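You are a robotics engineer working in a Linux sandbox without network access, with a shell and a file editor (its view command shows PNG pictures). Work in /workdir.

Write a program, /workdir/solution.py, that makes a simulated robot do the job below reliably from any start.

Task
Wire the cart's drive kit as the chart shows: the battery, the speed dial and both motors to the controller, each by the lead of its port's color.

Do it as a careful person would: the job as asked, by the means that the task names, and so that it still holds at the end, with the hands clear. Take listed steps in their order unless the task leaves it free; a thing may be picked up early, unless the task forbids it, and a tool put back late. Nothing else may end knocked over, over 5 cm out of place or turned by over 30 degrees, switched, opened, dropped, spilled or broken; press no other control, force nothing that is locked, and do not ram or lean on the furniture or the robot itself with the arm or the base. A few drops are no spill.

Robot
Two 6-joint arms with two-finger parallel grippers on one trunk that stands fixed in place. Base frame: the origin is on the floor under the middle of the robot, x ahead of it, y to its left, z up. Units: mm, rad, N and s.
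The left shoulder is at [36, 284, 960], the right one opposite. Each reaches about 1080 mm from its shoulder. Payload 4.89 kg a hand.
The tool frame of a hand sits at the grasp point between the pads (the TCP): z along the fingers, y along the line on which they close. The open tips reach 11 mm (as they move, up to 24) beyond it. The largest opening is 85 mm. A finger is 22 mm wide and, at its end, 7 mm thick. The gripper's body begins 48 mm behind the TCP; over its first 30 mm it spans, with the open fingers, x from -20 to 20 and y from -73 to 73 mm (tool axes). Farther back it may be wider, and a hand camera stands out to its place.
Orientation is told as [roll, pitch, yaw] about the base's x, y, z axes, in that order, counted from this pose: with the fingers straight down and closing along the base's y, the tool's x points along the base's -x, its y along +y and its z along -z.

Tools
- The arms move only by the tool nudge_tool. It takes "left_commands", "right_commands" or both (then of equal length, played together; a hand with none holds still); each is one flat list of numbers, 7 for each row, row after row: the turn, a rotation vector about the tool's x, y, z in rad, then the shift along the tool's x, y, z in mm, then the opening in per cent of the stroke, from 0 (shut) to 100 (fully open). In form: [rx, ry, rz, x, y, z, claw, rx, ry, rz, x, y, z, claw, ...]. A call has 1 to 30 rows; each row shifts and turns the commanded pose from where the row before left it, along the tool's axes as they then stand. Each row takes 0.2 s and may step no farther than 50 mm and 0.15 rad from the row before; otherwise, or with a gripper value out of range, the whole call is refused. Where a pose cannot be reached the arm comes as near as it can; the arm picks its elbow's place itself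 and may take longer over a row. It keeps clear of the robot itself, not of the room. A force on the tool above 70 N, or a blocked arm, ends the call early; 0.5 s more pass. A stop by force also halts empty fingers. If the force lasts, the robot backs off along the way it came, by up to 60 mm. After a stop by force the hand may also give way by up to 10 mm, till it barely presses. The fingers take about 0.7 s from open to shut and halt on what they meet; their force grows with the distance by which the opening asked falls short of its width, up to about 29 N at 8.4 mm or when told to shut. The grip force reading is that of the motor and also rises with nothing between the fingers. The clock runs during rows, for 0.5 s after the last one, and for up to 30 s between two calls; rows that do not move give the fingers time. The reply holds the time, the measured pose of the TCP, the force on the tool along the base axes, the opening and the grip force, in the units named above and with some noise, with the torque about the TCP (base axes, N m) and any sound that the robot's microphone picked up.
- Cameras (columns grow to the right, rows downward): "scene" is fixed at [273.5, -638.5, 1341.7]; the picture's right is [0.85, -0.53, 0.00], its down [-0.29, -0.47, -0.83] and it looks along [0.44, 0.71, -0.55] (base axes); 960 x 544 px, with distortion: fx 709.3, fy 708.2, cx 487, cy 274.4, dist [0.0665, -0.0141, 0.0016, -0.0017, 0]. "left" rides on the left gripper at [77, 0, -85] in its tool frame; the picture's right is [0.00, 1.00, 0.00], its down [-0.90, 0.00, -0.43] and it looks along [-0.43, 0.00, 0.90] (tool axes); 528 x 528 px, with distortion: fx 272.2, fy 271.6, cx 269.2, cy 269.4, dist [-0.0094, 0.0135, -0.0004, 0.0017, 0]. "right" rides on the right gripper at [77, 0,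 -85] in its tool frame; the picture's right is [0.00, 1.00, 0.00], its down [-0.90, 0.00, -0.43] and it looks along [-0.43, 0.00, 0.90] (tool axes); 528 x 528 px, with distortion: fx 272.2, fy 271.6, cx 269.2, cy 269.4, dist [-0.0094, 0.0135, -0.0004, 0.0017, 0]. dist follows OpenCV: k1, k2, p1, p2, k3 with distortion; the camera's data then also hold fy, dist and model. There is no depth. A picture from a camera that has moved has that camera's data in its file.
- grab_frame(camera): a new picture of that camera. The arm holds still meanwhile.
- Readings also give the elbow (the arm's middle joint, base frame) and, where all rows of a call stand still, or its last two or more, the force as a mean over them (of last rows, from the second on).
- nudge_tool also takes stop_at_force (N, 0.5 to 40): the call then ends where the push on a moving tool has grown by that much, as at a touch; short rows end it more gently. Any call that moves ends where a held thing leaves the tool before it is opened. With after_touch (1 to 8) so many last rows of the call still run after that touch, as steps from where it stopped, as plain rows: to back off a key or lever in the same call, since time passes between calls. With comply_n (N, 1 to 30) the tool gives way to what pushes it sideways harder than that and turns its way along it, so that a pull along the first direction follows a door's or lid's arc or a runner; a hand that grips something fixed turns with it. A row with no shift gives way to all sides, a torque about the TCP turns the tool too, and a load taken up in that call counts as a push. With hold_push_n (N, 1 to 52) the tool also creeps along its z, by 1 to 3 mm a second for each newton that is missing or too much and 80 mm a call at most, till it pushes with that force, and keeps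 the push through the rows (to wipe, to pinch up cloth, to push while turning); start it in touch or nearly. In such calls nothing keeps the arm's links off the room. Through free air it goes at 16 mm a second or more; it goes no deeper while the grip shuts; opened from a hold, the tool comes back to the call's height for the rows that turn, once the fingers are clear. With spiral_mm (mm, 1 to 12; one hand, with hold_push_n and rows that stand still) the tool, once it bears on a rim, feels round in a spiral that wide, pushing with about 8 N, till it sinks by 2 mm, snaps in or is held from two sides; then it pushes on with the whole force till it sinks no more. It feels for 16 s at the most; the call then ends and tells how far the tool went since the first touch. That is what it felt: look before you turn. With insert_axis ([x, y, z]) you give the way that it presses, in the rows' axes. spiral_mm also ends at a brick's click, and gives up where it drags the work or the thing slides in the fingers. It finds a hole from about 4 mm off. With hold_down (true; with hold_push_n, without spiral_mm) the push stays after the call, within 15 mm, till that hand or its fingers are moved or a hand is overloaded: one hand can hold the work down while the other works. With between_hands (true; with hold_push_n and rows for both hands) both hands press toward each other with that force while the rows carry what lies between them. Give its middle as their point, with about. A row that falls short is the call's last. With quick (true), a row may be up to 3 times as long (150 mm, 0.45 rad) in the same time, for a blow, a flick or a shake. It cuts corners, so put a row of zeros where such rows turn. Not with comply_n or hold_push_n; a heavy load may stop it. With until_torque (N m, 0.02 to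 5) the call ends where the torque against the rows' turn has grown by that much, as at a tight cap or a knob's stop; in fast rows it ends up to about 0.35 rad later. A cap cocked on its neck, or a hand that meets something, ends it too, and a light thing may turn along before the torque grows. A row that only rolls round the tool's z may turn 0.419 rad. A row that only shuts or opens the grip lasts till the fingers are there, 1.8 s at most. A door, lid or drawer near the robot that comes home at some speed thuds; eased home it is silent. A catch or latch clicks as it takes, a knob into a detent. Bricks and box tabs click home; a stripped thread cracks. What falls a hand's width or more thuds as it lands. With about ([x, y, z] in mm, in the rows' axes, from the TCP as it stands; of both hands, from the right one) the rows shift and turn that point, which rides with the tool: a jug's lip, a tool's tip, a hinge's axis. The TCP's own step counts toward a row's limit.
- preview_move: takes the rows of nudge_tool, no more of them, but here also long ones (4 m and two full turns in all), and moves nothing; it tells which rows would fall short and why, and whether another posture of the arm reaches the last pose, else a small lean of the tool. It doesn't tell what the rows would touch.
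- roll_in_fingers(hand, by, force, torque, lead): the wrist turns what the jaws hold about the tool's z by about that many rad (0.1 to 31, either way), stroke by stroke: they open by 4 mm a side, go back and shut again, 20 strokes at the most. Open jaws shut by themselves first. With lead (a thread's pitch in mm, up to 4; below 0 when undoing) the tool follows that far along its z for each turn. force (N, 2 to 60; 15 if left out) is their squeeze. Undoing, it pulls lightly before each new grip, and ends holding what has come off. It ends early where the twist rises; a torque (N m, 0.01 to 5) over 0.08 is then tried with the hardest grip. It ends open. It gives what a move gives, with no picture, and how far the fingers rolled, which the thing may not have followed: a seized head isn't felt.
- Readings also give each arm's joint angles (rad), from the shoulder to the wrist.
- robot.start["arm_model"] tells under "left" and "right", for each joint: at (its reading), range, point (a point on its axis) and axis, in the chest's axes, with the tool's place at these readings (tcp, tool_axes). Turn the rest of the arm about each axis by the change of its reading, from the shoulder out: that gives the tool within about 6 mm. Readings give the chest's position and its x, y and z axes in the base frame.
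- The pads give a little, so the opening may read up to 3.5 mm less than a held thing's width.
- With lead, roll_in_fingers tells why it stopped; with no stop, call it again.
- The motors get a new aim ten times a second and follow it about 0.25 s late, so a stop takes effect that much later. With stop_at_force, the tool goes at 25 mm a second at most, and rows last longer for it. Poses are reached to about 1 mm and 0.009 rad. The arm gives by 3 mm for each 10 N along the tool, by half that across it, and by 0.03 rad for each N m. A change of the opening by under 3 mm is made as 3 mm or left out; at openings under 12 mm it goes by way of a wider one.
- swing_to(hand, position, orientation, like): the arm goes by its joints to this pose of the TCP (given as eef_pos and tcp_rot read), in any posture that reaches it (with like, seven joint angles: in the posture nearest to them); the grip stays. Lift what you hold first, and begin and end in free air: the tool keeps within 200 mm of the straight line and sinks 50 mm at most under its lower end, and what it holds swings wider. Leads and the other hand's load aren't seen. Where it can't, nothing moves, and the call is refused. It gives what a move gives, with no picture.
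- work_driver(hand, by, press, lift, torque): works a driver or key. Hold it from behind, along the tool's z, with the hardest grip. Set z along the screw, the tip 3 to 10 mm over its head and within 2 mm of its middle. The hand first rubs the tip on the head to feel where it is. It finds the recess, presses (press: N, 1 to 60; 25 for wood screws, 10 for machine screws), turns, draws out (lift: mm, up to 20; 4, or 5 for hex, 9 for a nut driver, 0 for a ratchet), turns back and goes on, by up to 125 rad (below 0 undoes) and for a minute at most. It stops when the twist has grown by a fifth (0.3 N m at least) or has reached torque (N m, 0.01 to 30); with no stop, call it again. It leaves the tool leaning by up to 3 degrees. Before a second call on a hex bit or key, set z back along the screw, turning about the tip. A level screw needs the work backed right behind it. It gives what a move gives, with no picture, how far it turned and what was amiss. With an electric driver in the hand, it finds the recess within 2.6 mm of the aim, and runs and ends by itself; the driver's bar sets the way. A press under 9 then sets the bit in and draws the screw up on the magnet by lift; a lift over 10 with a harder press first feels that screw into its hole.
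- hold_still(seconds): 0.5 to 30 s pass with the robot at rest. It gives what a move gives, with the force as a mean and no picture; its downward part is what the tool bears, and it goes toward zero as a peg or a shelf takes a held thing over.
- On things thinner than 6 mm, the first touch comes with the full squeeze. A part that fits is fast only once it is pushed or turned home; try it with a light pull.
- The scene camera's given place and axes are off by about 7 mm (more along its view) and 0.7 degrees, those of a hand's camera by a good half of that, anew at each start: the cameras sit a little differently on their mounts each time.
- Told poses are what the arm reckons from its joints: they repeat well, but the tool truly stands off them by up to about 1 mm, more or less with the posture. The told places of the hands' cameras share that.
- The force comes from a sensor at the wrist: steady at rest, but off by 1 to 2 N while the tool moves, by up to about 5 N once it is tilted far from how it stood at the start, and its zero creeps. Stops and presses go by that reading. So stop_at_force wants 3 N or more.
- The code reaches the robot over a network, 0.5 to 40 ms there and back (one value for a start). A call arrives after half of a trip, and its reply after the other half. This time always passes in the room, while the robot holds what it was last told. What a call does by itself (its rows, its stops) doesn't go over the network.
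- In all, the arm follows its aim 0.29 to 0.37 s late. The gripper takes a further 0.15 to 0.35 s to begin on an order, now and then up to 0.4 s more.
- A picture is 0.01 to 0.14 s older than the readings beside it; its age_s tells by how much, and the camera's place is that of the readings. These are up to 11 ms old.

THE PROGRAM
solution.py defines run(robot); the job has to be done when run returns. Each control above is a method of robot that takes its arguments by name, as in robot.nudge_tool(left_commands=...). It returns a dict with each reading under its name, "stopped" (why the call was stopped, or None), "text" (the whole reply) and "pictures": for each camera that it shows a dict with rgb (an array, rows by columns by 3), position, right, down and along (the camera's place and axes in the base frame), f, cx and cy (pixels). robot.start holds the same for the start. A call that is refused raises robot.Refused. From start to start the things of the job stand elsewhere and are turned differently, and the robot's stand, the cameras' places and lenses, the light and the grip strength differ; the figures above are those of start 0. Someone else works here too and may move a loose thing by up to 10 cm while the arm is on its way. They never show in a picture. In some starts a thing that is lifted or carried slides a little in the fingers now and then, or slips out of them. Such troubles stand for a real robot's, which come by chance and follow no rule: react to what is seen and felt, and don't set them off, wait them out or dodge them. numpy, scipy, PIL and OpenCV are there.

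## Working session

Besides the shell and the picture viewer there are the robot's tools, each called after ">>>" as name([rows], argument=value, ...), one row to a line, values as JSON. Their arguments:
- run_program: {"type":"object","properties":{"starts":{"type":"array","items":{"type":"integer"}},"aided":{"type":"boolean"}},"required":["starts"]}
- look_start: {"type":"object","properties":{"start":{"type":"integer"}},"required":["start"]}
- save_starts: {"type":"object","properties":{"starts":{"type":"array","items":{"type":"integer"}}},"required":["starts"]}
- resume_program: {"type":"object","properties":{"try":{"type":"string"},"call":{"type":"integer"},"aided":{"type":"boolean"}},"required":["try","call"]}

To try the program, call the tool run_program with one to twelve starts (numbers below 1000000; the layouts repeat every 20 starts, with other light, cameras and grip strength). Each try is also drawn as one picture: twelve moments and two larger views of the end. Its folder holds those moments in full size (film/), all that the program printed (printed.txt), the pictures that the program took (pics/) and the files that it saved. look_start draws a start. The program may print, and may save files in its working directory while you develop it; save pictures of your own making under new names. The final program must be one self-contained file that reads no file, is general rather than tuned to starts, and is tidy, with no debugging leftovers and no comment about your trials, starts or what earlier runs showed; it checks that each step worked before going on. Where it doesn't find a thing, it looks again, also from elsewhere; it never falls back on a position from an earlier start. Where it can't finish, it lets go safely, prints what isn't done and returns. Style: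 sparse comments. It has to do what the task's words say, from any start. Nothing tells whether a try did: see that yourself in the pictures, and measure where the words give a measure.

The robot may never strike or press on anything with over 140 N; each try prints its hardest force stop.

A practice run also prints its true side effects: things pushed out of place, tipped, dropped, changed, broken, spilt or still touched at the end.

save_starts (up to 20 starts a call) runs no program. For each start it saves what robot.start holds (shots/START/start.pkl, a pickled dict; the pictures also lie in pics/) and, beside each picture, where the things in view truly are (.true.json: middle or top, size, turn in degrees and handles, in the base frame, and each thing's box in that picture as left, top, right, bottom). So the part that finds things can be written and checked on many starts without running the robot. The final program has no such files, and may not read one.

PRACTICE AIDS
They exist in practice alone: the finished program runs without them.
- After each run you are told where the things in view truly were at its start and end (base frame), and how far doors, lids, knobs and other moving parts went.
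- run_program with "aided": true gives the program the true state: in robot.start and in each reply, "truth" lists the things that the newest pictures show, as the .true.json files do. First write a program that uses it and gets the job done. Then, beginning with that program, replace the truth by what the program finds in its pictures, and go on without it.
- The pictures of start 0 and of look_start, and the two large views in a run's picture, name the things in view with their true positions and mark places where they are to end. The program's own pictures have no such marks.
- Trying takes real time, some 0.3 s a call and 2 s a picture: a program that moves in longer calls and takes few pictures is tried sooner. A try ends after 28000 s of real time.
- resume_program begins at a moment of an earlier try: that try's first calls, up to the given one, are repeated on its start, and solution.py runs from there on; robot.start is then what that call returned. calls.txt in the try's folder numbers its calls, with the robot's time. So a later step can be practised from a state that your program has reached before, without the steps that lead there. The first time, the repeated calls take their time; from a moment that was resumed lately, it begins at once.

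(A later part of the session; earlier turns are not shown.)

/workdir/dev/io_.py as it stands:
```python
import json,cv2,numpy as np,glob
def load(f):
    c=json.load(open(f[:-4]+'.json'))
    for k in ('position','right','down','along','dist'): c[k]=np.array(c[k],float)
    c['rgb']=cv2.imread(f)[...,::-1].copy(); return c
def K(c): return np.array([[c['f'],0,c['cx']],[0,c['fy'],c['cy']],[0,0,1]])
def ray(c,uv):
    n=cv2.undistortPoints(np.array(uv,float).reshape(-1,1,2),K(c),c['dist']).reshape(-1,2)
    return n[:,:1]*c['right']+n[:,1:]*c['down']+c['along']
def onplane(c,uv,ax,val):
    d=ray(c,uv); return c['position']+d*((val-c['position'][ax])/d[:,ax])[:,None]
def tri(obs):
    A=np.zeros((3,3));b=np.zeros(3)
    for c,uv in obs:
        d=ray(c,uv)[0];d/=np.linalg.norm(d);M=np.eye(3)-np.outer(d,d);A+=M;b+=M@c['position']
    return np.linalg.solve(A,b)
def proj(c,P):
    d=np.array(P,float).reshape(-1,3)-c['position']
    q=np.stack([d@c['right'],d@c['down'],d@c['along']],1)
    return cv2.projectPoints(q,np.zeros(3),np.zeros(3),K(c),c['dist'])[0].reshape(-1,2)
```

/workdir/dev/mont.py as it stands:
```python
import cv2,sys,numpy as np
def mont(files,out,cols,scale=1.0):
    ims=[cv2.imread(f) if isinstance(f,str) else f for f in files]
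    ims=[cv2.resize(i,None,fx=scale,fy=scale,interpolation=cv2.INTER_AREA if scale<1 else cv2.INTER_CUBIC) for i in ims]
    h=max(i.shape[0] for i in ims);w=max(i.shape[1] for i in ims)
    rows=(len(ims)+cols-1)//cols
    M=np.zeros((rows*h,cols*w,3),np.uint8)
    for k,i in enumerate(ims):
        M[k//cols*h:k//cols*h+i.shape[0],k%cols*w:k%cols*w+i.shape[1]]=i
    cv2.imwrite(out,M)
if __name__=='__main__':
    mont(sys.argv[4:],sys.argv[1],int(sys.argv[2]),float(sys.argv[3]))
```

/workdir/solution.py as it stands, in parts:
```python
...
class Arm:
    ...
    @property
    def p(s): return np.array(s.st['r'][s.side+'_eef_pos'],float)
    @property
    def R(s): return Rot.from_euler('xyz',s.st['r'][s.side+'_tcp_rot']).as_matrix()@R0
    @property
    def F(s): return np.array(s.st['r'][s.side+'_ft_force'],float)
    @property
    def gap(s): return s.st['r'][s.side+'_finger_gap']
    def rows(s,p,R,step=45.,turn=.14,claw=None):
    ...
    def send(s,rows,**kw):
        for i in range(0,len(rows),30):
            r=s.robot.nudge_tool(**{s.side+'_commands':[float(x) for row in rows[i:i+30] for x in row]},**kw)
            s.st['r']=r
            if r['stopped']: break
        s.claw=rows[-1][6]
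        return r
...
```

View /workdir/v/a.jpg

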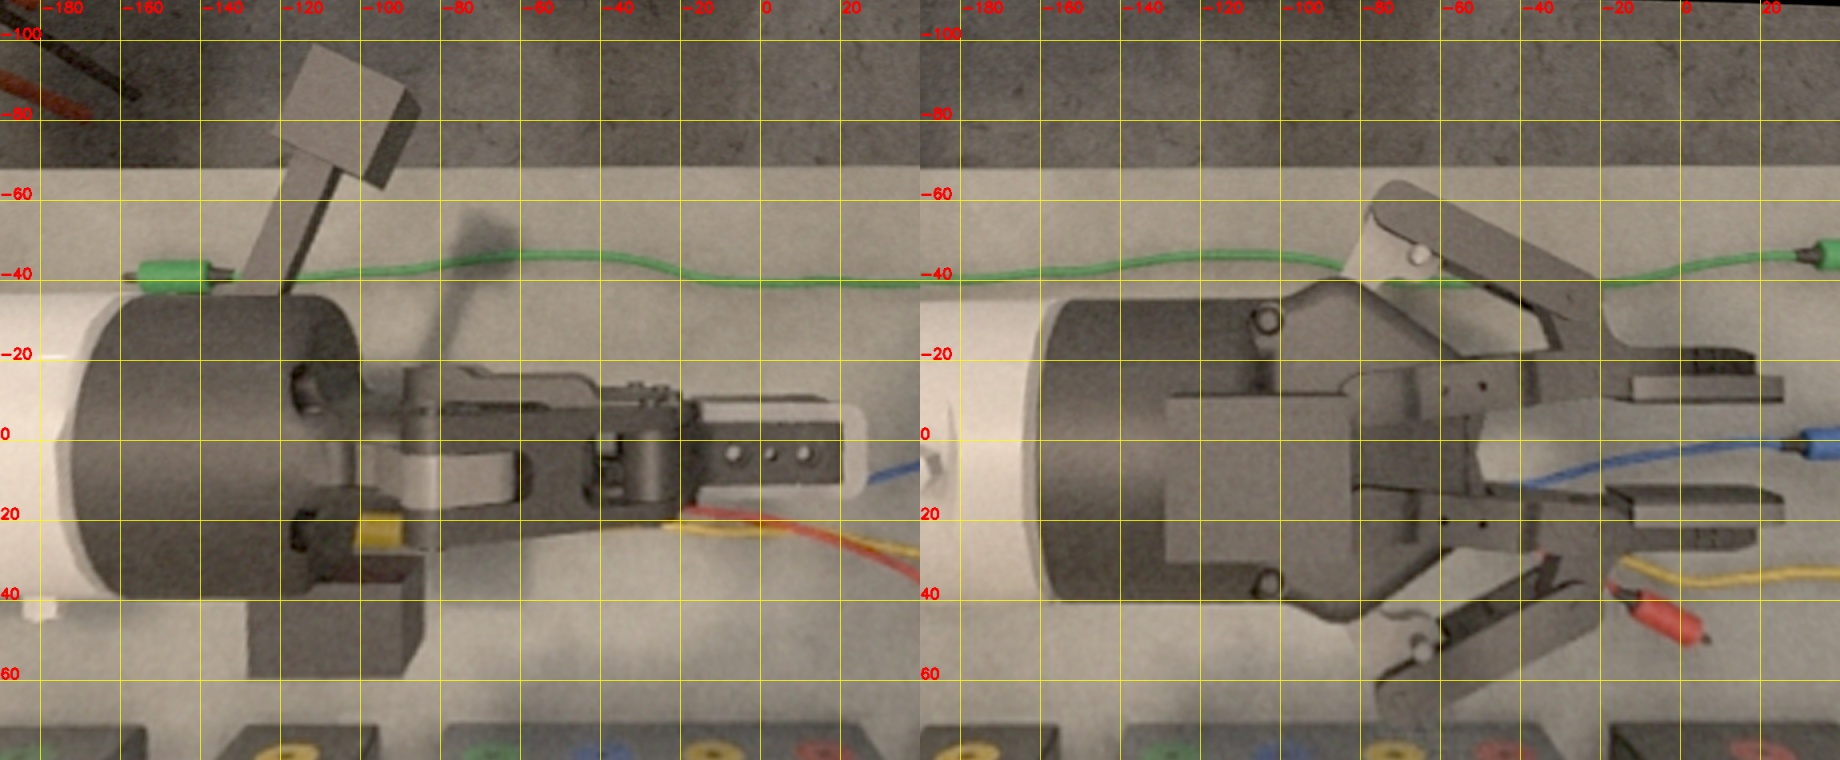

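```bash
cd /workdir; mkdir -p src; cat > src/a_base.py <<'E'
"""Wire the drive kit: every lead joins the two ports of its colour.

Lengths are in mm, angles in rad, forces in N, places in the base frame.
"""
from dataclasses import dataclass, replace

import cv2
import numpy as np
from scipy import ndimage
from scipy.optimize import least_squares
from scipy.spatial.transform import Rotation

# Battery, speed dial, left motor, right motor.
HUES = {"red": 1.0, "yellow": 46.0, "blue": 222.0, "green": 133.0}

BARREL_R, BARREL_HALF = 7.0, 14.0
PIN, BOOT, CORD_R = 10.0, 10.0, 2.0
LEAD_LENGTH = 380.0
DISC_R, PORT_HEIGHT = 12.0, 34.0

STROKE, TIP = 85.0, 23.5
UP = np.array([0.0, 0.0, 1.0])
deg = np.radians


def unit(v):
    return v / np.linalg.norm(v)


def wrap(angle):
    return (angle + np.pi) % (2 * np.pi) - np.pi


def direction(yaw, pitch=0.0):
    return np.array([np.cos(yaw) * np.cos(pitch), np.sin(yaw) * np.cos(pitch), np.sin(pitch)])


def tool_axes(yaw, tilt=0.0, roll=0.0):
    """Fingers down, tipped forward by tilt, then rolled about the level heading yaw."""
    return Rotation.from_euler("yxz", [-tilt, roll, yaw]).as_matrix() @ np.diag([-1.0, 1.0, -1.0])


# ---------------------------------------------------------------- pictures

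class Shot:
    """A hand camera's picture with its geometry and colour maps."""

    def __init__(self, picture, mount=np.zeros(6)):
        self.told_place = np.array(picture["position"], float)
        self.told_axes = np.column_stack([picture["right"], picture["down"], picture["along"]])
        self.matrix = np.array([[picture["f"], 0, picture["cx"]],
                                [0, picture.get("fy", picture["f"]), picture["cy"]], [0, 0, 1.0]])
        self.dist = np.array(picture.get("dist", np.zeros(5)), float)
        self.correct(mount)

        rgb = cv2.GaussianBlur(np.asarray(picture["rgb"], np.float32), (0, 0), 0.7)
        upper = rgb[:300:3, ::3].reshape(-1, 3)
        light = upper.sum(1)
        rgb /= np.median(upper[light >= np.percentile(light, 60)], axis=0).astype(np.float32)
        hue, _, self.value = cv2.split(cv2.cvtColor(rgb, cv2.COLOR_RGB2HSV))
        self.chroma = self.value - rgb.min(2)
        strength = np.clip((self.chroma / (self.value + 0.05) - 0.17) / 0.24, 0, 1)
        self.cover = {}
        for colour, centre in HUES.items():
            off = np.abs((hue - centre + 180) % 360 - 180)
            self.cover[colour] = strength * np.clip((28 - off) / 10, 0, 1)

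    def correct(self, mount):
        self.place = self.told_place + self.told_axes @ mount[:3]
        self.axes = self.told_axes @ Rotation.from_rotvec(mount[3:]).as_matrix()

    def project(self, points):
        q = (np.asarray(points, float) - self.place) @ self.axes
        depth = np.maximum(q[..., 2], 1.0)
        x, y = np.clip(q[..., 0] / depth, -2, 2), np.clip(q[..., 1] / depth, -2, 2)
        k1, k2, p1, p2, k3 = self.dist
        rr = x * x + y * y
        gain = 1 + rr * (k1 + rr * (k2 + rr * k3))
        u = x * gain + 2 * p1 * x * y + p2 * (rr + 2 * x * x)
        v = y * gain + 2 * p2 * x * y + p1 * (rr + 2 * y * y)
        return np.stack([u, v], -1) * np.diag(self.matrix)[:2] + self.matrix[:2, 2]

    def rays(self, pixels):
        """Directions through pixels, scaled to unit depth."""
        pixels = np.asarray(pixels, float)
        flat = cv2.undistortPoints(pixels.reshape(-1, 1, 2), self.matrix, self.dist).reshape(pixels.shape)
        return flat @ self.axes[:, :2].T + self.axes[:, 2]

    def on_plane(self, pixels, point, normal):
        rays = self.rays(pixels)
        return self.place + rays * ((point - self.place) @ normal / (rays @ normal))[..., None]

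    def sample(self, image, points):
        pixels = self.project(points)
        return ndimage.map_coordinates(image, [pixels[..., 1], pixels[..., 0]], order=1)

    def others(self, colour):
        return np.max([cover for name, cover in self.cover.items() if name != colour], axis=0)


def hole_centre(shot, ellipse):
    """Centre of the colourless spot inside a port's disc."""
    (u, v), (a, b), angle = ellipse
    inner = np.zeros(shot.chroma.shape, np.uint8)
    cv2.ellipse(inner, ((u, v), (a * 0.6, b * 0.6), angle), 1, -1)
    rows, cols = np.nonzero(inner)
    chroma = shot.chroma[rows, cols]
    weight = np.clip(0.85 * np.percentile(chroma, 75) - chroma, 0, None)
    return np.array([cols @ weight, rows @ weight]) / max(weight.sum(), 1e-9)


def find_discs(shot):
    """Coloured discs with a hole, as (colour, pixel, rough place from the disc's size)."""
    found = []
    for colour, cover in shot.cover.items():
        contours, tree = cv2.findContours((cover > 0.5).astype(np.uint8), cv2.RETR_CCOMP, cv2.CHAIN_APPROX_NONE)
        for contour, (_, _, child, parent) in zip(contours, tree[0] if contours else []):
            area = cv2.contourArea(contour)
            if parent >= 0 or child < 0 or area < 70:
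                continue
            ellipse = cv2.fitEllipse(contour)
            (u, v), (a, b), angle = ellipse
            rim = (contour[:, 0] - (u, v)) @ Rotation.from_euler("z", angle, degrees=True).as_matrix()[:2, :2]
            misfit = (np.hypot(2 * rim[:, 0] / a, 2 * rim[:, 1] / b) - 1) * min(a, b) / 2
            pixel = hole_centre(shot, ellipse)
            if misfit.std() > 0.4 + 0.01 * min(a, b) or np.hypot(*(pixel - (u, v))) > 0.12 * max(a, b):
                continue
            ray = unit(shot.rays(pixel))
            spread = shot.rays(contour[:, 0])
            spread = spread / (spread @ ray)[:, None] - ray
            radius = np.sqrt(2 * np.linalg.eigvalsh(np.cov(spread.T))[-1]) + 0.4 / shot.matrix[0, 0]
            found.append((colour, pixel, shot.place + ray * DISC_R / radius))
    return found


# ---------------------------------------------------------------- arms

class Hand:
    """One arm with its gripper and camera. Keeps track of the commanded pose."""

    def __init__(self, robot, side):
        self.robot, self.side = robot, side
        self.sign = 1.0 if side == "left" else -1.0
        self.base = np.array(robot.start["arm_model"][side]["point"][0], float) + robot.start["chest position"]
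        self.mount = np.zeros(6)
        self.heard = ""
        self.read(robot.start)
        self.aim, self.aim_axes, self.opening = self.place, self.axes, min(self.gap, STROKE)

    def read(self, reply):
        self.place = np.array(reply[self.side + "_eef_pos"], float)
        turn = Rotation.from_euler("xyz", reply[self.side + "_tcp_rot"])
        self.axes = turn.as_matrix() @ np.diag([-1.0, 1.0, -1.0])
        self.force = np.array(reply[self.side + "_ft_force"], float)
        self.gap = float(reply[self.side + "_finger_gap"])

    def send(self, rows, **options):
        """Plays rows; returns why they were stopped, or None."""
        claw = float(np.clip(100 * self.opening / STROKE, 0, 100))
        flat = [float(x) for row in rows for x in (*row, claw)]
        reply = self.robot.nudge_tool(**{self.side + "_commands": flat}, **options)
        self.read(reply)
        self.heard += "".join(line + "\n" for line in reply["text"].splitlines() if line.startswith("heard"))
        if reply["stopped"]:
            self.aim, self.aim_axes = self.place, self.axes
        return reply["stopped"]

    def move(self, *poses, step=45.0, turn=0.14, guard=None):
        """Goes through (place, axes) poses in straight lines; False if it was stopped."""
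        rows = []
        place, axes = self.aim, self.aim_axes
        for goal, goal_axes in poses:
            shift = np.asarray(goal, float) - place
            spin = Rotation.from_matrix(axes.T @ goal_axes).as_rotvec()
            count = int(max(1, np.ceil(np.linalg.norm(shift) / step), np.ceil(np.linalg.norm(spin) / turn)))
            for _ in range(count):
                row = (*(spin / count), *(axes.T @ shift / count))
                place, axes = place + shift / count, axes @ Rotation.from_rotvec(spin / count).as_matrix()
                rows.append((row, place, axes))
        options = {"stop_at_force": guard} if guard else {}
        for first in range(0, len(rows), 30):
            part = rows[first:first + 30]
            if self.send([row for row, _, _ in part], **options):
                return False
            _, self.aim, self.aim_axes = part[-1]
        return True

    def shift(self, by, **options):
        return self.move((self.aim + by, self.aim_axes), **options)

    def arrive(self, *poses, within=1.2, **options):
        """A move through free air that is corrected by the measured pose."""
        if not self.move(*poses, **options):
            return False
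        goal, goal_axes = poses[-1]
        for _ in range(2):
            slant = Rotation.from_matrix(self.axes.T @ goal_axes).magnitude()
            if np.linalg.norm(self.place - goal) < within and slant < 0.015:
                break
            self.aim, self.aim_axes = self.place, self.axes
            if not self.move(poses[-1], **options):
                return False
        self.aim, self.aim_axes = (self.aim, self.aim_axes) if self.near(goal) else (self.place, self.axes)
        return self.near(goal)

    def near(self, goal):
        return np.linalg.norm(self.place - goal) < 4

    def grip(self, opening):
        self.opening = opening
        self.send([(0.0,) * 6])

    def look(self):
        return Shot(self.robot.grab_frame(camera=self.side)["pictures"][self.side], self.mount)

    def reaches(self, place, axes):
        wrist = place - 242 * axes[:, 2]
        return np.linalg.norm(wrist - self.base) < 885 and self.sign * wrist[1] > -260

    def park(self):
        self.arrive((np.array([480.0, 470 * self.sign, 1020.0]), tool_axes(0)), within=4)


# ---------------------------------------------------------------- ports

@dataclass
class Kit:
    ports: dict  # colour -> its two ports, the right one first
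    inward: np.ndarray
    middle: np.ndarray
    table: float

    @property
    def yaw(self):
        return np.arctan2(self.inward[1], self.inward[0])

    @property
    def along(self):
        return np.cross(UP, self.inward)

    def at(self, ahead, left, height):
        """A place told from the middle of the units' fronts, on the bench."""
        return np.array([*self.middle[:2], self.table + height]) + ahead * self.inward + left * self.along

    def local(self, points):
        return (points - self.at(0, 0, 0)) @ np.column_stack([self.inward, self.along, UP])

    @property
    def span(self):
        lefts = [self.local(port)[1] for pair in self.ports.values() for port in pair]
        return min(lefts), max(lefts)


def meet(sights):
    """The point nearest to the rays of (shot, pixel) sights."""
    left, right = np.zeros((3, 3)), np.zeros(3)
    for shot, pixel in sights:
        ray = unit(shot.rays(pixel))
        across = np.eye(3) - np.outer(ray, ray)
        left += across
        right += across @ shot.place
    return np.linalg.lstsq(left, right, rcond=None)[0]


def group_discs(views):
    """Sights of the same disc, gathered over (hand, shot, discs) views."""
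    groups = []
    for hand, shot, discs in views:
        for colour, pixel, rough in discs:
            for group in groups:
                if group["colour"] == colour and np.linalg.norm(np.median(group["rough"], axis=0) - rough) < 45:
                    break
            else:
                group = {"colour": colour, "rough": [], "sights": []}
                groups.append(group)
            group["rough"].append(rough)
            group["sights"].append((hand, shot, pixel))
    groups = [group for group in groups if len(group["sights"]) >= 2]
    for group in groups:
        group["place"] = meet([sight[1:] for sight in group["sights"]])
    return groups


def port_row(groups):
    """The largest set of discs that stand in one level line."""
    best = []
    for i, a in enumerate(groups):
        for b in groups[:i]:
            line = unit((b["place"] - a["place"]) * (1, 1, 0) + 1e-6)
            row = [g for g in groups if np.linalg.norm(np.cross(g["place"] - a["place"], line)) < 15]
            best = max(best, row, key=len)
    return best


def adjust(hands, row):
    """Refines the cameras' mounts and the ports' places together."""
    def misses(x):
        mounts = dict(zip(hands, x[:12].reshape(2, 6)))
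        out = [mount / (4, 4, 4, 0.007, 0.007, 0.007) * 0.5 for mount in mounts.values()]
        for group, place in zip(row, x[12:].reshape(-1, 3)):
            for hand, shot, pixel in group["sights"]:
                shot.correct(mounts[hand])
                out.append((shot.project(place) - pixel) * np.linalg.norm(place - shot.place) / shot.matrix[0, 0])
        return np.concatenate(out)

    start = np.concatenate([hand.mount for hand in hands] + [group["place"] for group in row])
    fit = least_squares(misses, start, loss="soft_l1", f_scale=0.6, x_scale="jac")
    misses(fit.x)
    for hand, mount in zip(hands, fit.x[:12].reshape(2, 6)):
        hand.mount = mount
    for group, place in zip(row, fit.x[12:].reshape(-1, 3)):
        group["place"] = place
    return fit.fun[12:]


def make_kit(row):
    places = np.array([group["place"] for group in row])
    middle = places.mean(0)
    line = np.linalg.svd((places - middle)[:, :2])[2][0]
    inward = np.array([line[1], -line[0], 0.0]) * np.sign(line[1])
    ports = {colour: sorted((g["place"] for g in row if g["colour"] == colour), key=lambda p: p[1])
             for colour in HUES}
    return Kit(ports, inward, middle, middle[2] - PORT_HEIGHT)


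def survey(hands):
    """Finds the ports, and calibrates both hand cameras on them from several sides."""
    views = []

    def look_from(hand, place, axes):
        hand.arrive((np.array(place, float), axes), within=4)
        shot = hand.look()
        views.append((hand, shot, find_discs(shot)))

    for hand in hands:
        hand.opening = STROKE
        hand.park()
    for ahead, aside in ((620, 170), (540, 300), (700, 100)):
        for hand in hands:
            look_from(hand, (ahead, hand.sign * aside, 950), tool_axes(0, deg(25)))
            look_from(hand, (ahead + 20, hand.sign * (aside - 150), 930), tool_axes(0, deg(35)))
            hand.park()
        row = port_row(group_discs(views))
        if len(row) >= 5:
            break
    else:
        return None

    for back in (0, 40, 80):
        for hand in hands:
            kit = make_kit(row)
            for left, yaw, tilt, roll in ((230, 0, 25, 0), (140, 55, 22, 0), (130, 0, 0, 0), (20, -55, 22, 0),
                                          (20, 0, 25, 0), (120, 0, 35, 18), (120, 0, 35, -18)):
                axes = tool_axes(kit.yaw + deg(yaw) * hand.sign, deg(tilt), deg(roll))
                look_from(hand, kit.at(-85 - back, hand.sign * left, 125), axes)
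            hand.park()
            row = port_row(group_discs(views))
        adjust(hands, row)
        row = port_row(row)
        kit = make_kit(row)
        if all(len(pair) == 2 for pair in kit.ports.values()):
            return kit
    return None

E
cat > dev/t1.py <<'E'

def run(robot):
    hands=[Hand(robot,'left'),Hand(robot,'right')]
    global adjust
    adj=adjust
    def adjust(h,row):
        r=adj(h,row); print('rms',r.std().round(2),np.abs(r).max().round(2),[len(g['sights']) for g in row]); return r
    kit=survey(hands)
    print([(h.mount[:3].round(1),np.degrees(h.mount[3:]).round(2)) for h in hands], kit.inward.round(4), kit.table.round(1))
    print({c:np.round(p,1).tolist() for c,p in kit.ports.items()})
    for h in hands:
        h.arrive((kit.at(-50,h.sign*170,230),tool_axes(0))); h.look()
        h.park()
    import pickle; pickle.dump(([h.mount for h in hands],kit.__dict__),open('cal.pkl','wb'))
E
cat src/a_base.py dev/t1.py > solution.py
```

```text
(no output)
```

>>> run_program(starts=[0,2,6])

```text
start 0: the program ran to its end; ended at 101 s after 69 calls; force stops 0; side effects: none; picture: runs/007_start0/film.png
truly, at the start (base frame, mm): red lead middle [687.0, -74.0, 745.0]; red plug middle [744.0, 127.0, 747.0], turned 155.0 degrees; red plug middle [680.0, -284.0, 746.0], turned 1.0 degrees; yellow lead middle [717.0, 83.0, 743.0]; yellow plug middle [727.0, 294.0, 747.0], turned -3.0 degrees; yellow plug middle [706.0, -129.0, 747.0], turned -3.0 degrees; blue lead middle [685.0, -10.0, 743.0]; blue plug middle [671.0, 201.0, 747.0], turned 2.0 degrees; blue plug middle [697.0, -222.0, 747.0], turned -2.0 degrees; green lead middle [596.0, -3.0, 743.0]; green plug middle [590.0, 208.0, 746.0], turned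 1.0 degrees; green plug middle [598.0, -215.0, 746.0], turned -179.0 degrees; new bag bracket middle [710.0, 385.0, 765.0], turned -6.0 degrees; star knob middle [625.0, 460.0, 749.0], turned -90.0 degrees
truly, at the end (base frame, mm): red lead middle [687.0, -74.0, 745.0]; red plug middle [744.0, 127.0, 747.0], turned 155.0 degrees; yellow lead middle [717.0, 83.0, 743.0]; yellow plug middle [727.0, 294.0, 747.0], turned -3.0 degrees; yellow plug middle [706.0, -129.0, 747.0], turned -3.0 degrees; blue lead middle [685.0, -10.0, 743.0]; blue plug middle [671.0, 201.0, 747.0], turned 2.0 degrees; blue plug middle [697.0, -222.0, 747.0], turned -2.0 degrees; green lead middle [596.0, -3.0, 743.0]; green plug middle [590.0, 208.0, 746.0], turned 1.0 degrees; green plug middle [598.0, -215.0, 746.0], turned -179.0 degrees; new bag bracket middle [710.0, 385.0, 765.0], turned -6.0 degrees
rms 0.34 1.15 [18, 10, 20, 12, 8, 11, 9, 5]
[(array([ 2.5, -0.6,  1.6]), array([0.19, 0.17, 0.27])), (array([-1.4,  1. , -0.4]), array([-0.14, -0.15, -0.13]))] [ 1.e+00  2.e-04 -0.e+00] 741.2
{'red': [[790.4, 53.3, 775.3], [790.4, 155.4, 775.2]], 'yellow': [[790.5, -159.8, 774.9], [790.3, 9.3, 775.4]], 'blue': [[790.2, -34.6, 775.3], [790.1, 264.9, 775.7]], 'green': [[790.2, -264.7, 774.8], [790.3, -78.6, 775.2]]}

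start 2: the program ran to its end; ended at 107 s after 71 calls; force stops 0; side effects: none; picture: runs/007_start2/film.png
truly, at the start (base frame, mm): red lead middle [726.0, -11.0, 743.0]; red plug middle [731.0, 201.0, 746.0], turned 179.0 degrees; red plug middle [727.0, -222.0, 746.0], turned -1.0 degrees; yellow lead middle [765.0, -184.0, 743.0]; yellow plug middle [769.0, 29.0, 746.0], turned 179.0 degrees; yellow plug middle [772.0, -395.0, 746.0], turned 0.0 degrees; blue lead middle [788.0, -101.0, 743.0]; blue plug middle [783.0, 111.0, 747.0], turned 0.0 degrees; blue plug middle [787.0, -313.0, 747.0], turned 1.0 degrees; green lead middle [655.0, -119.0, 743.0]; green plug middle [671.0, 92.0, 746.0], turned -5.0 degrees; green plug middle [635.0, -330.0, 746.0], turned 175.0 degrees; new bag bracket middle [760.0, 285.0, 765.0], turned -6.0 degrees; star knob middle [675.0, 360.0, 749.0], turned -90.0 degrees
truly, at the end (base frame, mm): red lead middle [726.0, -11.0, 743.0]; red plug middle [731.0, 201.0, 746.0], turned 179.0 degrees; red plug middle [727.0, -222.0, 746.0], turned -1.0 degrees; yellow lead middle [765.0, -184.0, 743.0]; yellow plug middle [769.0, 29.0, 746.0], turned 179.0 degrees; yellow plug middle [772.0, -395.0, 746.0], turned 0.0 degrees; blue lead middle [788.0, -101.0, 743.0]; blue plug middle [783.0, 111.0, 747.0], turned 0.0 degrees; blue plug middle [787.0, -313.0, 747.0], turned 1.0 degrees; green lead middle [655.0, -119.0, 743.0]; green plug middle [671.0, 92.0, 746.0], turned -5.0 degrees; green plug middle [635.0, -330.0, 746.0], turned 175.0 degrees; star knob middle [675.0, 420.0, 749.0], turned -90.0 degrees; clamp plate middle [675.0, 525.0, 744.0], turned -90.0 degrees; star knob middle [675.0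, 360.0, 749.0], turned -90.0 degrees; new bag bracket middle [760.0, 285.0, 765.0], turned -6.0 degrees
rms 0.33 1.31 [10, 21, 11, 4, 15, 13, 12, 5]
[(array([ 0.8, -1.4,  2.1]), array([ 0.  , -0.14, -0.37])), (array([ 4.4, -3.7, -1.8]), array([0.03, 0.17, 0.18]))] [1.     0.0032 0.    ] 741.0
{'red': [[839.1, -46.8, 774.9], [838.6, 55.2, 775.2]], 'yellow': [[839.4, -259.7, 775.4], [839.3, -90.7, 774.8]], 'blue': [[839.2, -134.8, 775.0], [838.3, 165.0, 775.1]], 'green': [[840.3, -365.0, 774.8], [839.4, -179.0, 774.9]]}

start 6: the program crashed; ended at 97 s after 70 calls; force stops 0; side effects: none; picture: runs/007_start6/film.png
truly, at the start (base frame, mm): red lead middle [748.0, -30.0, 743.0]; red plug middle [752.0, 182.0, 746.0], turned 180.0 degrees; red plug middle [749.0, -242.0, 746.0], turned 0.0 degrees; yellow lead middle [709.0, -193.0, 744.0]; yellow plug middle [668.0, 15.0, 746.0], turned 9.0 degrees; yellow plug middle [746.0, -401.0, 746.0], turned -170.0 degrees; blue lead middle [698.0, -120.0, 743.0]; blue plug middle [715.0, 84.0, 747.0], turned -172.0 degrees; blue plug middle [678.0, -326.0, 747.0], turned 2.0 degrees; green lead middle [603.0, -164.0, 743.0]; green plug middle [591.0, 47.0, 746.0], turned 3.0 degrees; green plug middle [612.0, -376.0, 746.0], turned -177.0 degrees; new bag bracket middle [710.0, 285.0, 765.0], turned -6.0 degrees; star knob middle [625.0, 360.0, 749.0], turned -90.0 degrees; star knob middle [625.0, 420.0, 749.0], turned -90.0 degrees
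truly, at the end (base frame, mm): red lead middle [748.0, -30.0, 743.0]; red plug middle [752.0, 182.0, 746.0], turned 180.0 degrees; red plug middle [749.0, -242.0, 746.0], turned 0.0 degrees; yellow lead middle [709.0, -193.0, 744.0]; yellow plug middle [668.0, 15.0, 746.0], turned 9.0 degrees; yellow plug middle [746.0, -401.0, 746.0], turned -170.0 degrees; blue lead middle [698.0, -120.0, 743.0]; blue plug middle [715.0, 84.0, 747.0], turned -172.0 degrees; blue plug middle [678.0, -326.0, 747.0], turned 2.0 degrees; green lead middle [603.0, -164.0, 743.0]; green plug middle [591.0, 47.0, 746.0], turned 3.0 degrees; green plug middle [612.0, -376.0, 746.0], turned -177.0 degrees; wiring chart middle [1074.0, -78.0, 911.0], turned -106.0 degrees; new bag bracket middle [710.0, 285.0, 765.0], turned -6.0 degrees
rms 0.37 1.35 [20, 18, 9, 3, 12, 9, 3]
Traceback (most recent call last):
  File "solution.py", line 372, in run
    kit=survey(hands)
  File "solution.py", line 355, in survey
    look_from(hand, kit.at(-85 - back, hand.sign * left, 125), axes)
    ~~~~~~~~~^^^^^^^^^^^^^^^^^^^^^^^^^^^^^^^^^^^^^^^^^^^^^^^^^^^^^^^
  File "solution.py", line 333, in look_from
    views.append((hand, shot, find_discs(shot)))
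                              ~~~~~~~~~~^^^^^^
  File "solution.py", line 125, in find_discs
    pixel = hole_centre(shot, ellipse)
  File "solution.py", line 108, in hole_centre
    weight = np.clip(0.85 * np.percentile(chroma, 75) - chroma, 0, None)
                            ~~~~~~~~~~~~~^^^^^^^^^^^^
IndexError: index -1 is out of bounds for axis 0 with size 0
```

```bash
ls /workdir/runs
```

```text
002_start0
003_start0
004_start0
005_start0
006_start0
007_start0
007_start2
007_start6
```

```bash
cd /workdir; python3 - <<'E'
import re
s=open('src/a_base.py').read()
s=s.replace("""            (u, v), (a, b), angle = ellipse
            rim =""","""            (u, v), (a, b), angle = ellipse
            if not 0.85 * area < np.pi * a * b / 4 < 1.15 * area or min(a, b) < 6:
                continue
            rim =""").replace("PORT_HEIGHT = 12.0, 34.0","PORT_HEIGHT = 12.0, 35.0")
open('src/a_base.py','w').write(s)
E
cat > dev/discs.py <<'E'
import sys,glob; sys.path[:0]=['src','dev']
from a_base import *
from io_ import load
from mont import mont
ims=[]
for f in sorted(glob.glob(sys.argv[1]+'/pics/*t.png'))[2:int(sys.argv[2])+2]:
    c=load(f);s=Shot(c);im=c['rgb'][...,::-1].copy()
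    for col,px,r in find_discs(s): cv2.circle(im,tuple(px.astype(int)),22,(255,0,255),2)
    ims.append(im[100:420])
mont(ims,'v/a.jpg',4,.9)
E
python3 dev/discs.py runs/007_start6 20
```

```text
(no output)
```

View /workdir/v/a.jpg

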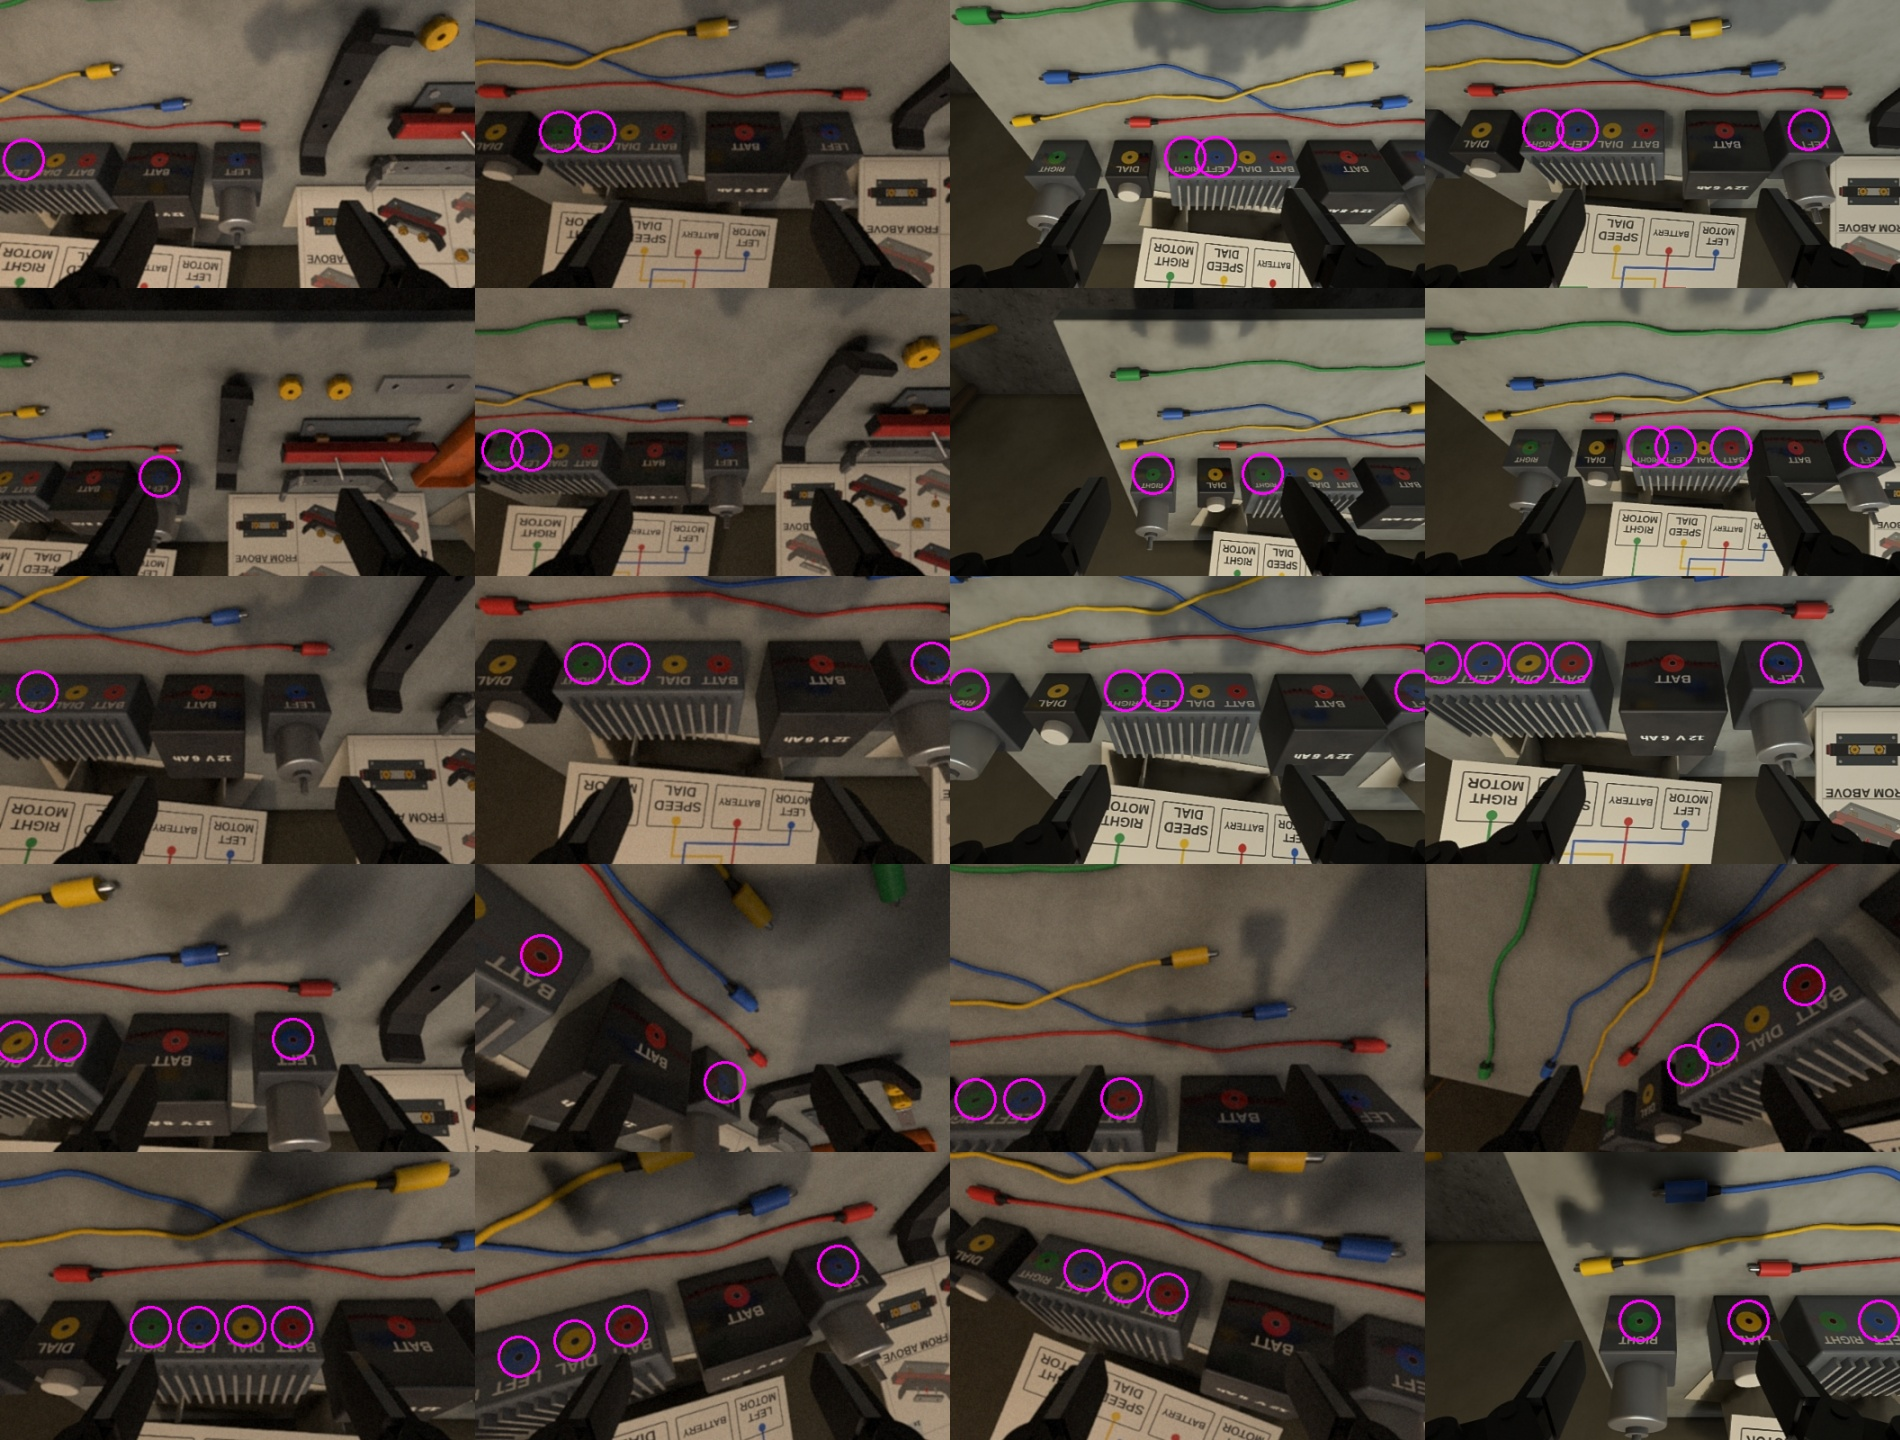

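```bash
cd /workdir; python3 - <<'E'
s=open('src/a_base.py').read()
a=s.index('def hole_centre'); b=s.index('# ---------------------------------------------------------------- arms')
s=s[:a]+'''def hole_centre(shot, ellipse):
    """Centre of the colourless spot inside a port's disc, or None if there is none."""
    (u, v), (a, b), angle = ellipse
    inner = np.zeros(shot.chroma.shape, np.uint8)
    cv2.ellipse(inner, ((u, v), (a * 0.65, b * 0.65), angle), 1, -1)
    rows, cols = np.nonzero(inner)
    if len(rows) < 12:
        return None
    chroma = shot.chroma[rows, cols]
    ring = np.percentile(chroma, 75)
    if np.percentile(chroma, 4) > 0.65 * ring:
        return None
    weight = np.clip(0.8 * ring - chroma, 0, None) ** 2
    return np.array([cols @ weight, rows @ weight]) / weight.sum()


def find_discs(shot):
    """Coloured discs with a hole, as (colour, pixel, rough place from the disc's size)."""
    found = []
    for colour, cover in shot.cover.items():
        signal = shot.chroma * (cover > 0.3)
        peak = cv2.dilate(cv2.blur(signal, (3, 3)), np.ones((15, 15), np.uint8))
        mask = (signal > 0.5 * peak) & (signal > 0.03)
        for contour in cv2.findContours(mask.astype(np.uint8), cv2.RETR_LIST, cv2.CHAIN_APPROX_NONE)[0]:
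            area = -cv2.contourArea(contour, oriented=True)
            if area < 70:
                continue
            ellipse = (u, v), (a, b), angle = cv2.fitEllipse(contour)
            if not 0.85 * area < np.pi * a * b / 4 < 1.15 * area or min(a, b) < 6:
                continue
            rim = (contour[:, 0] - (u, v)) @ Rotation.from_euler("z", angle, degrees=True).as_matrix()[:2, :2]
            misfit = (np.hypot(2 * rim[:, 0] / a, 2 * rim[:, 1] / b) - 1) * min(a, b) / 2
            if misfit.std() > 0.45 + 0.01 * min(a, b):
                continue
            pixel = hole_centre(shot, ellipse)
            if pixel is None or np.hypot(*(pixel - (u, v))) > 0.1 * max(a, b):
                continue
            ray = unit(shot.rays(pixel))
            spread = shot.rays(contour[:, 0])
            spread = spread / (spread @ ray)[:, None] - ray
            radius = np.sqrt(2 * np.linalg.eigvalsh(np.cov(spread.T))[-1]) + 0.4 / shot.matrix[0, 0]
            found.append((colour, pixel, shot.place + ray * DISC_R / radius))
    return found


'''+s[b:]
open('src/a_base.py','w').write(s)
E
python3 dev/discs.py runs/007_start6 20; python3 - <<'E'
import sys,glob; sys.path[:0]=['src','dev']
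from a_base import *
from io_ import load
for f in sorted(glob.glob('runs/007_start6/pics/*t.png'))[2:22:3]:
    print([(c[0],*r.round().astype(int).tolist()) for c,p,r in find_discs(Shot(load(f)))])
E
```

```text
[('r', 800, -57, 770), ('r', 792, 54, 777), ('y', 802, -105, 769), ('y', 615, 346, 778), ('b', 795, -143, 775), ('b', 807, 165, 765)]
[('r', 796, 57, 766), ('r', 796, -49, 766), ('y', 798, -94, 765), ('y', 795, -269, 767), ('b', 795, 169, 767), ('b', 794, -138, 768), ('g', 798, -186, 765)]
[('r', 793, 58, 767), ('r', 809, -34, 758), ('y', 789, -262, 771), ('y', 810, -79, 757), ('g', 792, -368, 770), ('g', 800, -176, 764)]
[('r', 796, 61, 770), ('r', 799, -46, 767), ('y', 800, -93, 767), ('y', 789, -262, 778), ('b', 793, -137, 774), ('b', 796, 176, 769), ('g', 794, -183, 773)]
[('r', 798, -54, 774), ('r', 791, 55, 778), ('y', 797, -100, 775), ('b', 794, 168, 775)]
[('r', 795, -45, 775), ('y', 801, -277, 769), ('y', 796, -91, 774), ('b', 796, -137, 774), ('g', 810, -199, 761)]
[('r', 788, 58, 778), ('r', 793, -46, 775), ('y', 796, -93, 774), ('y', 793, -266, 776), ('b', 794, -138, 775)]
```

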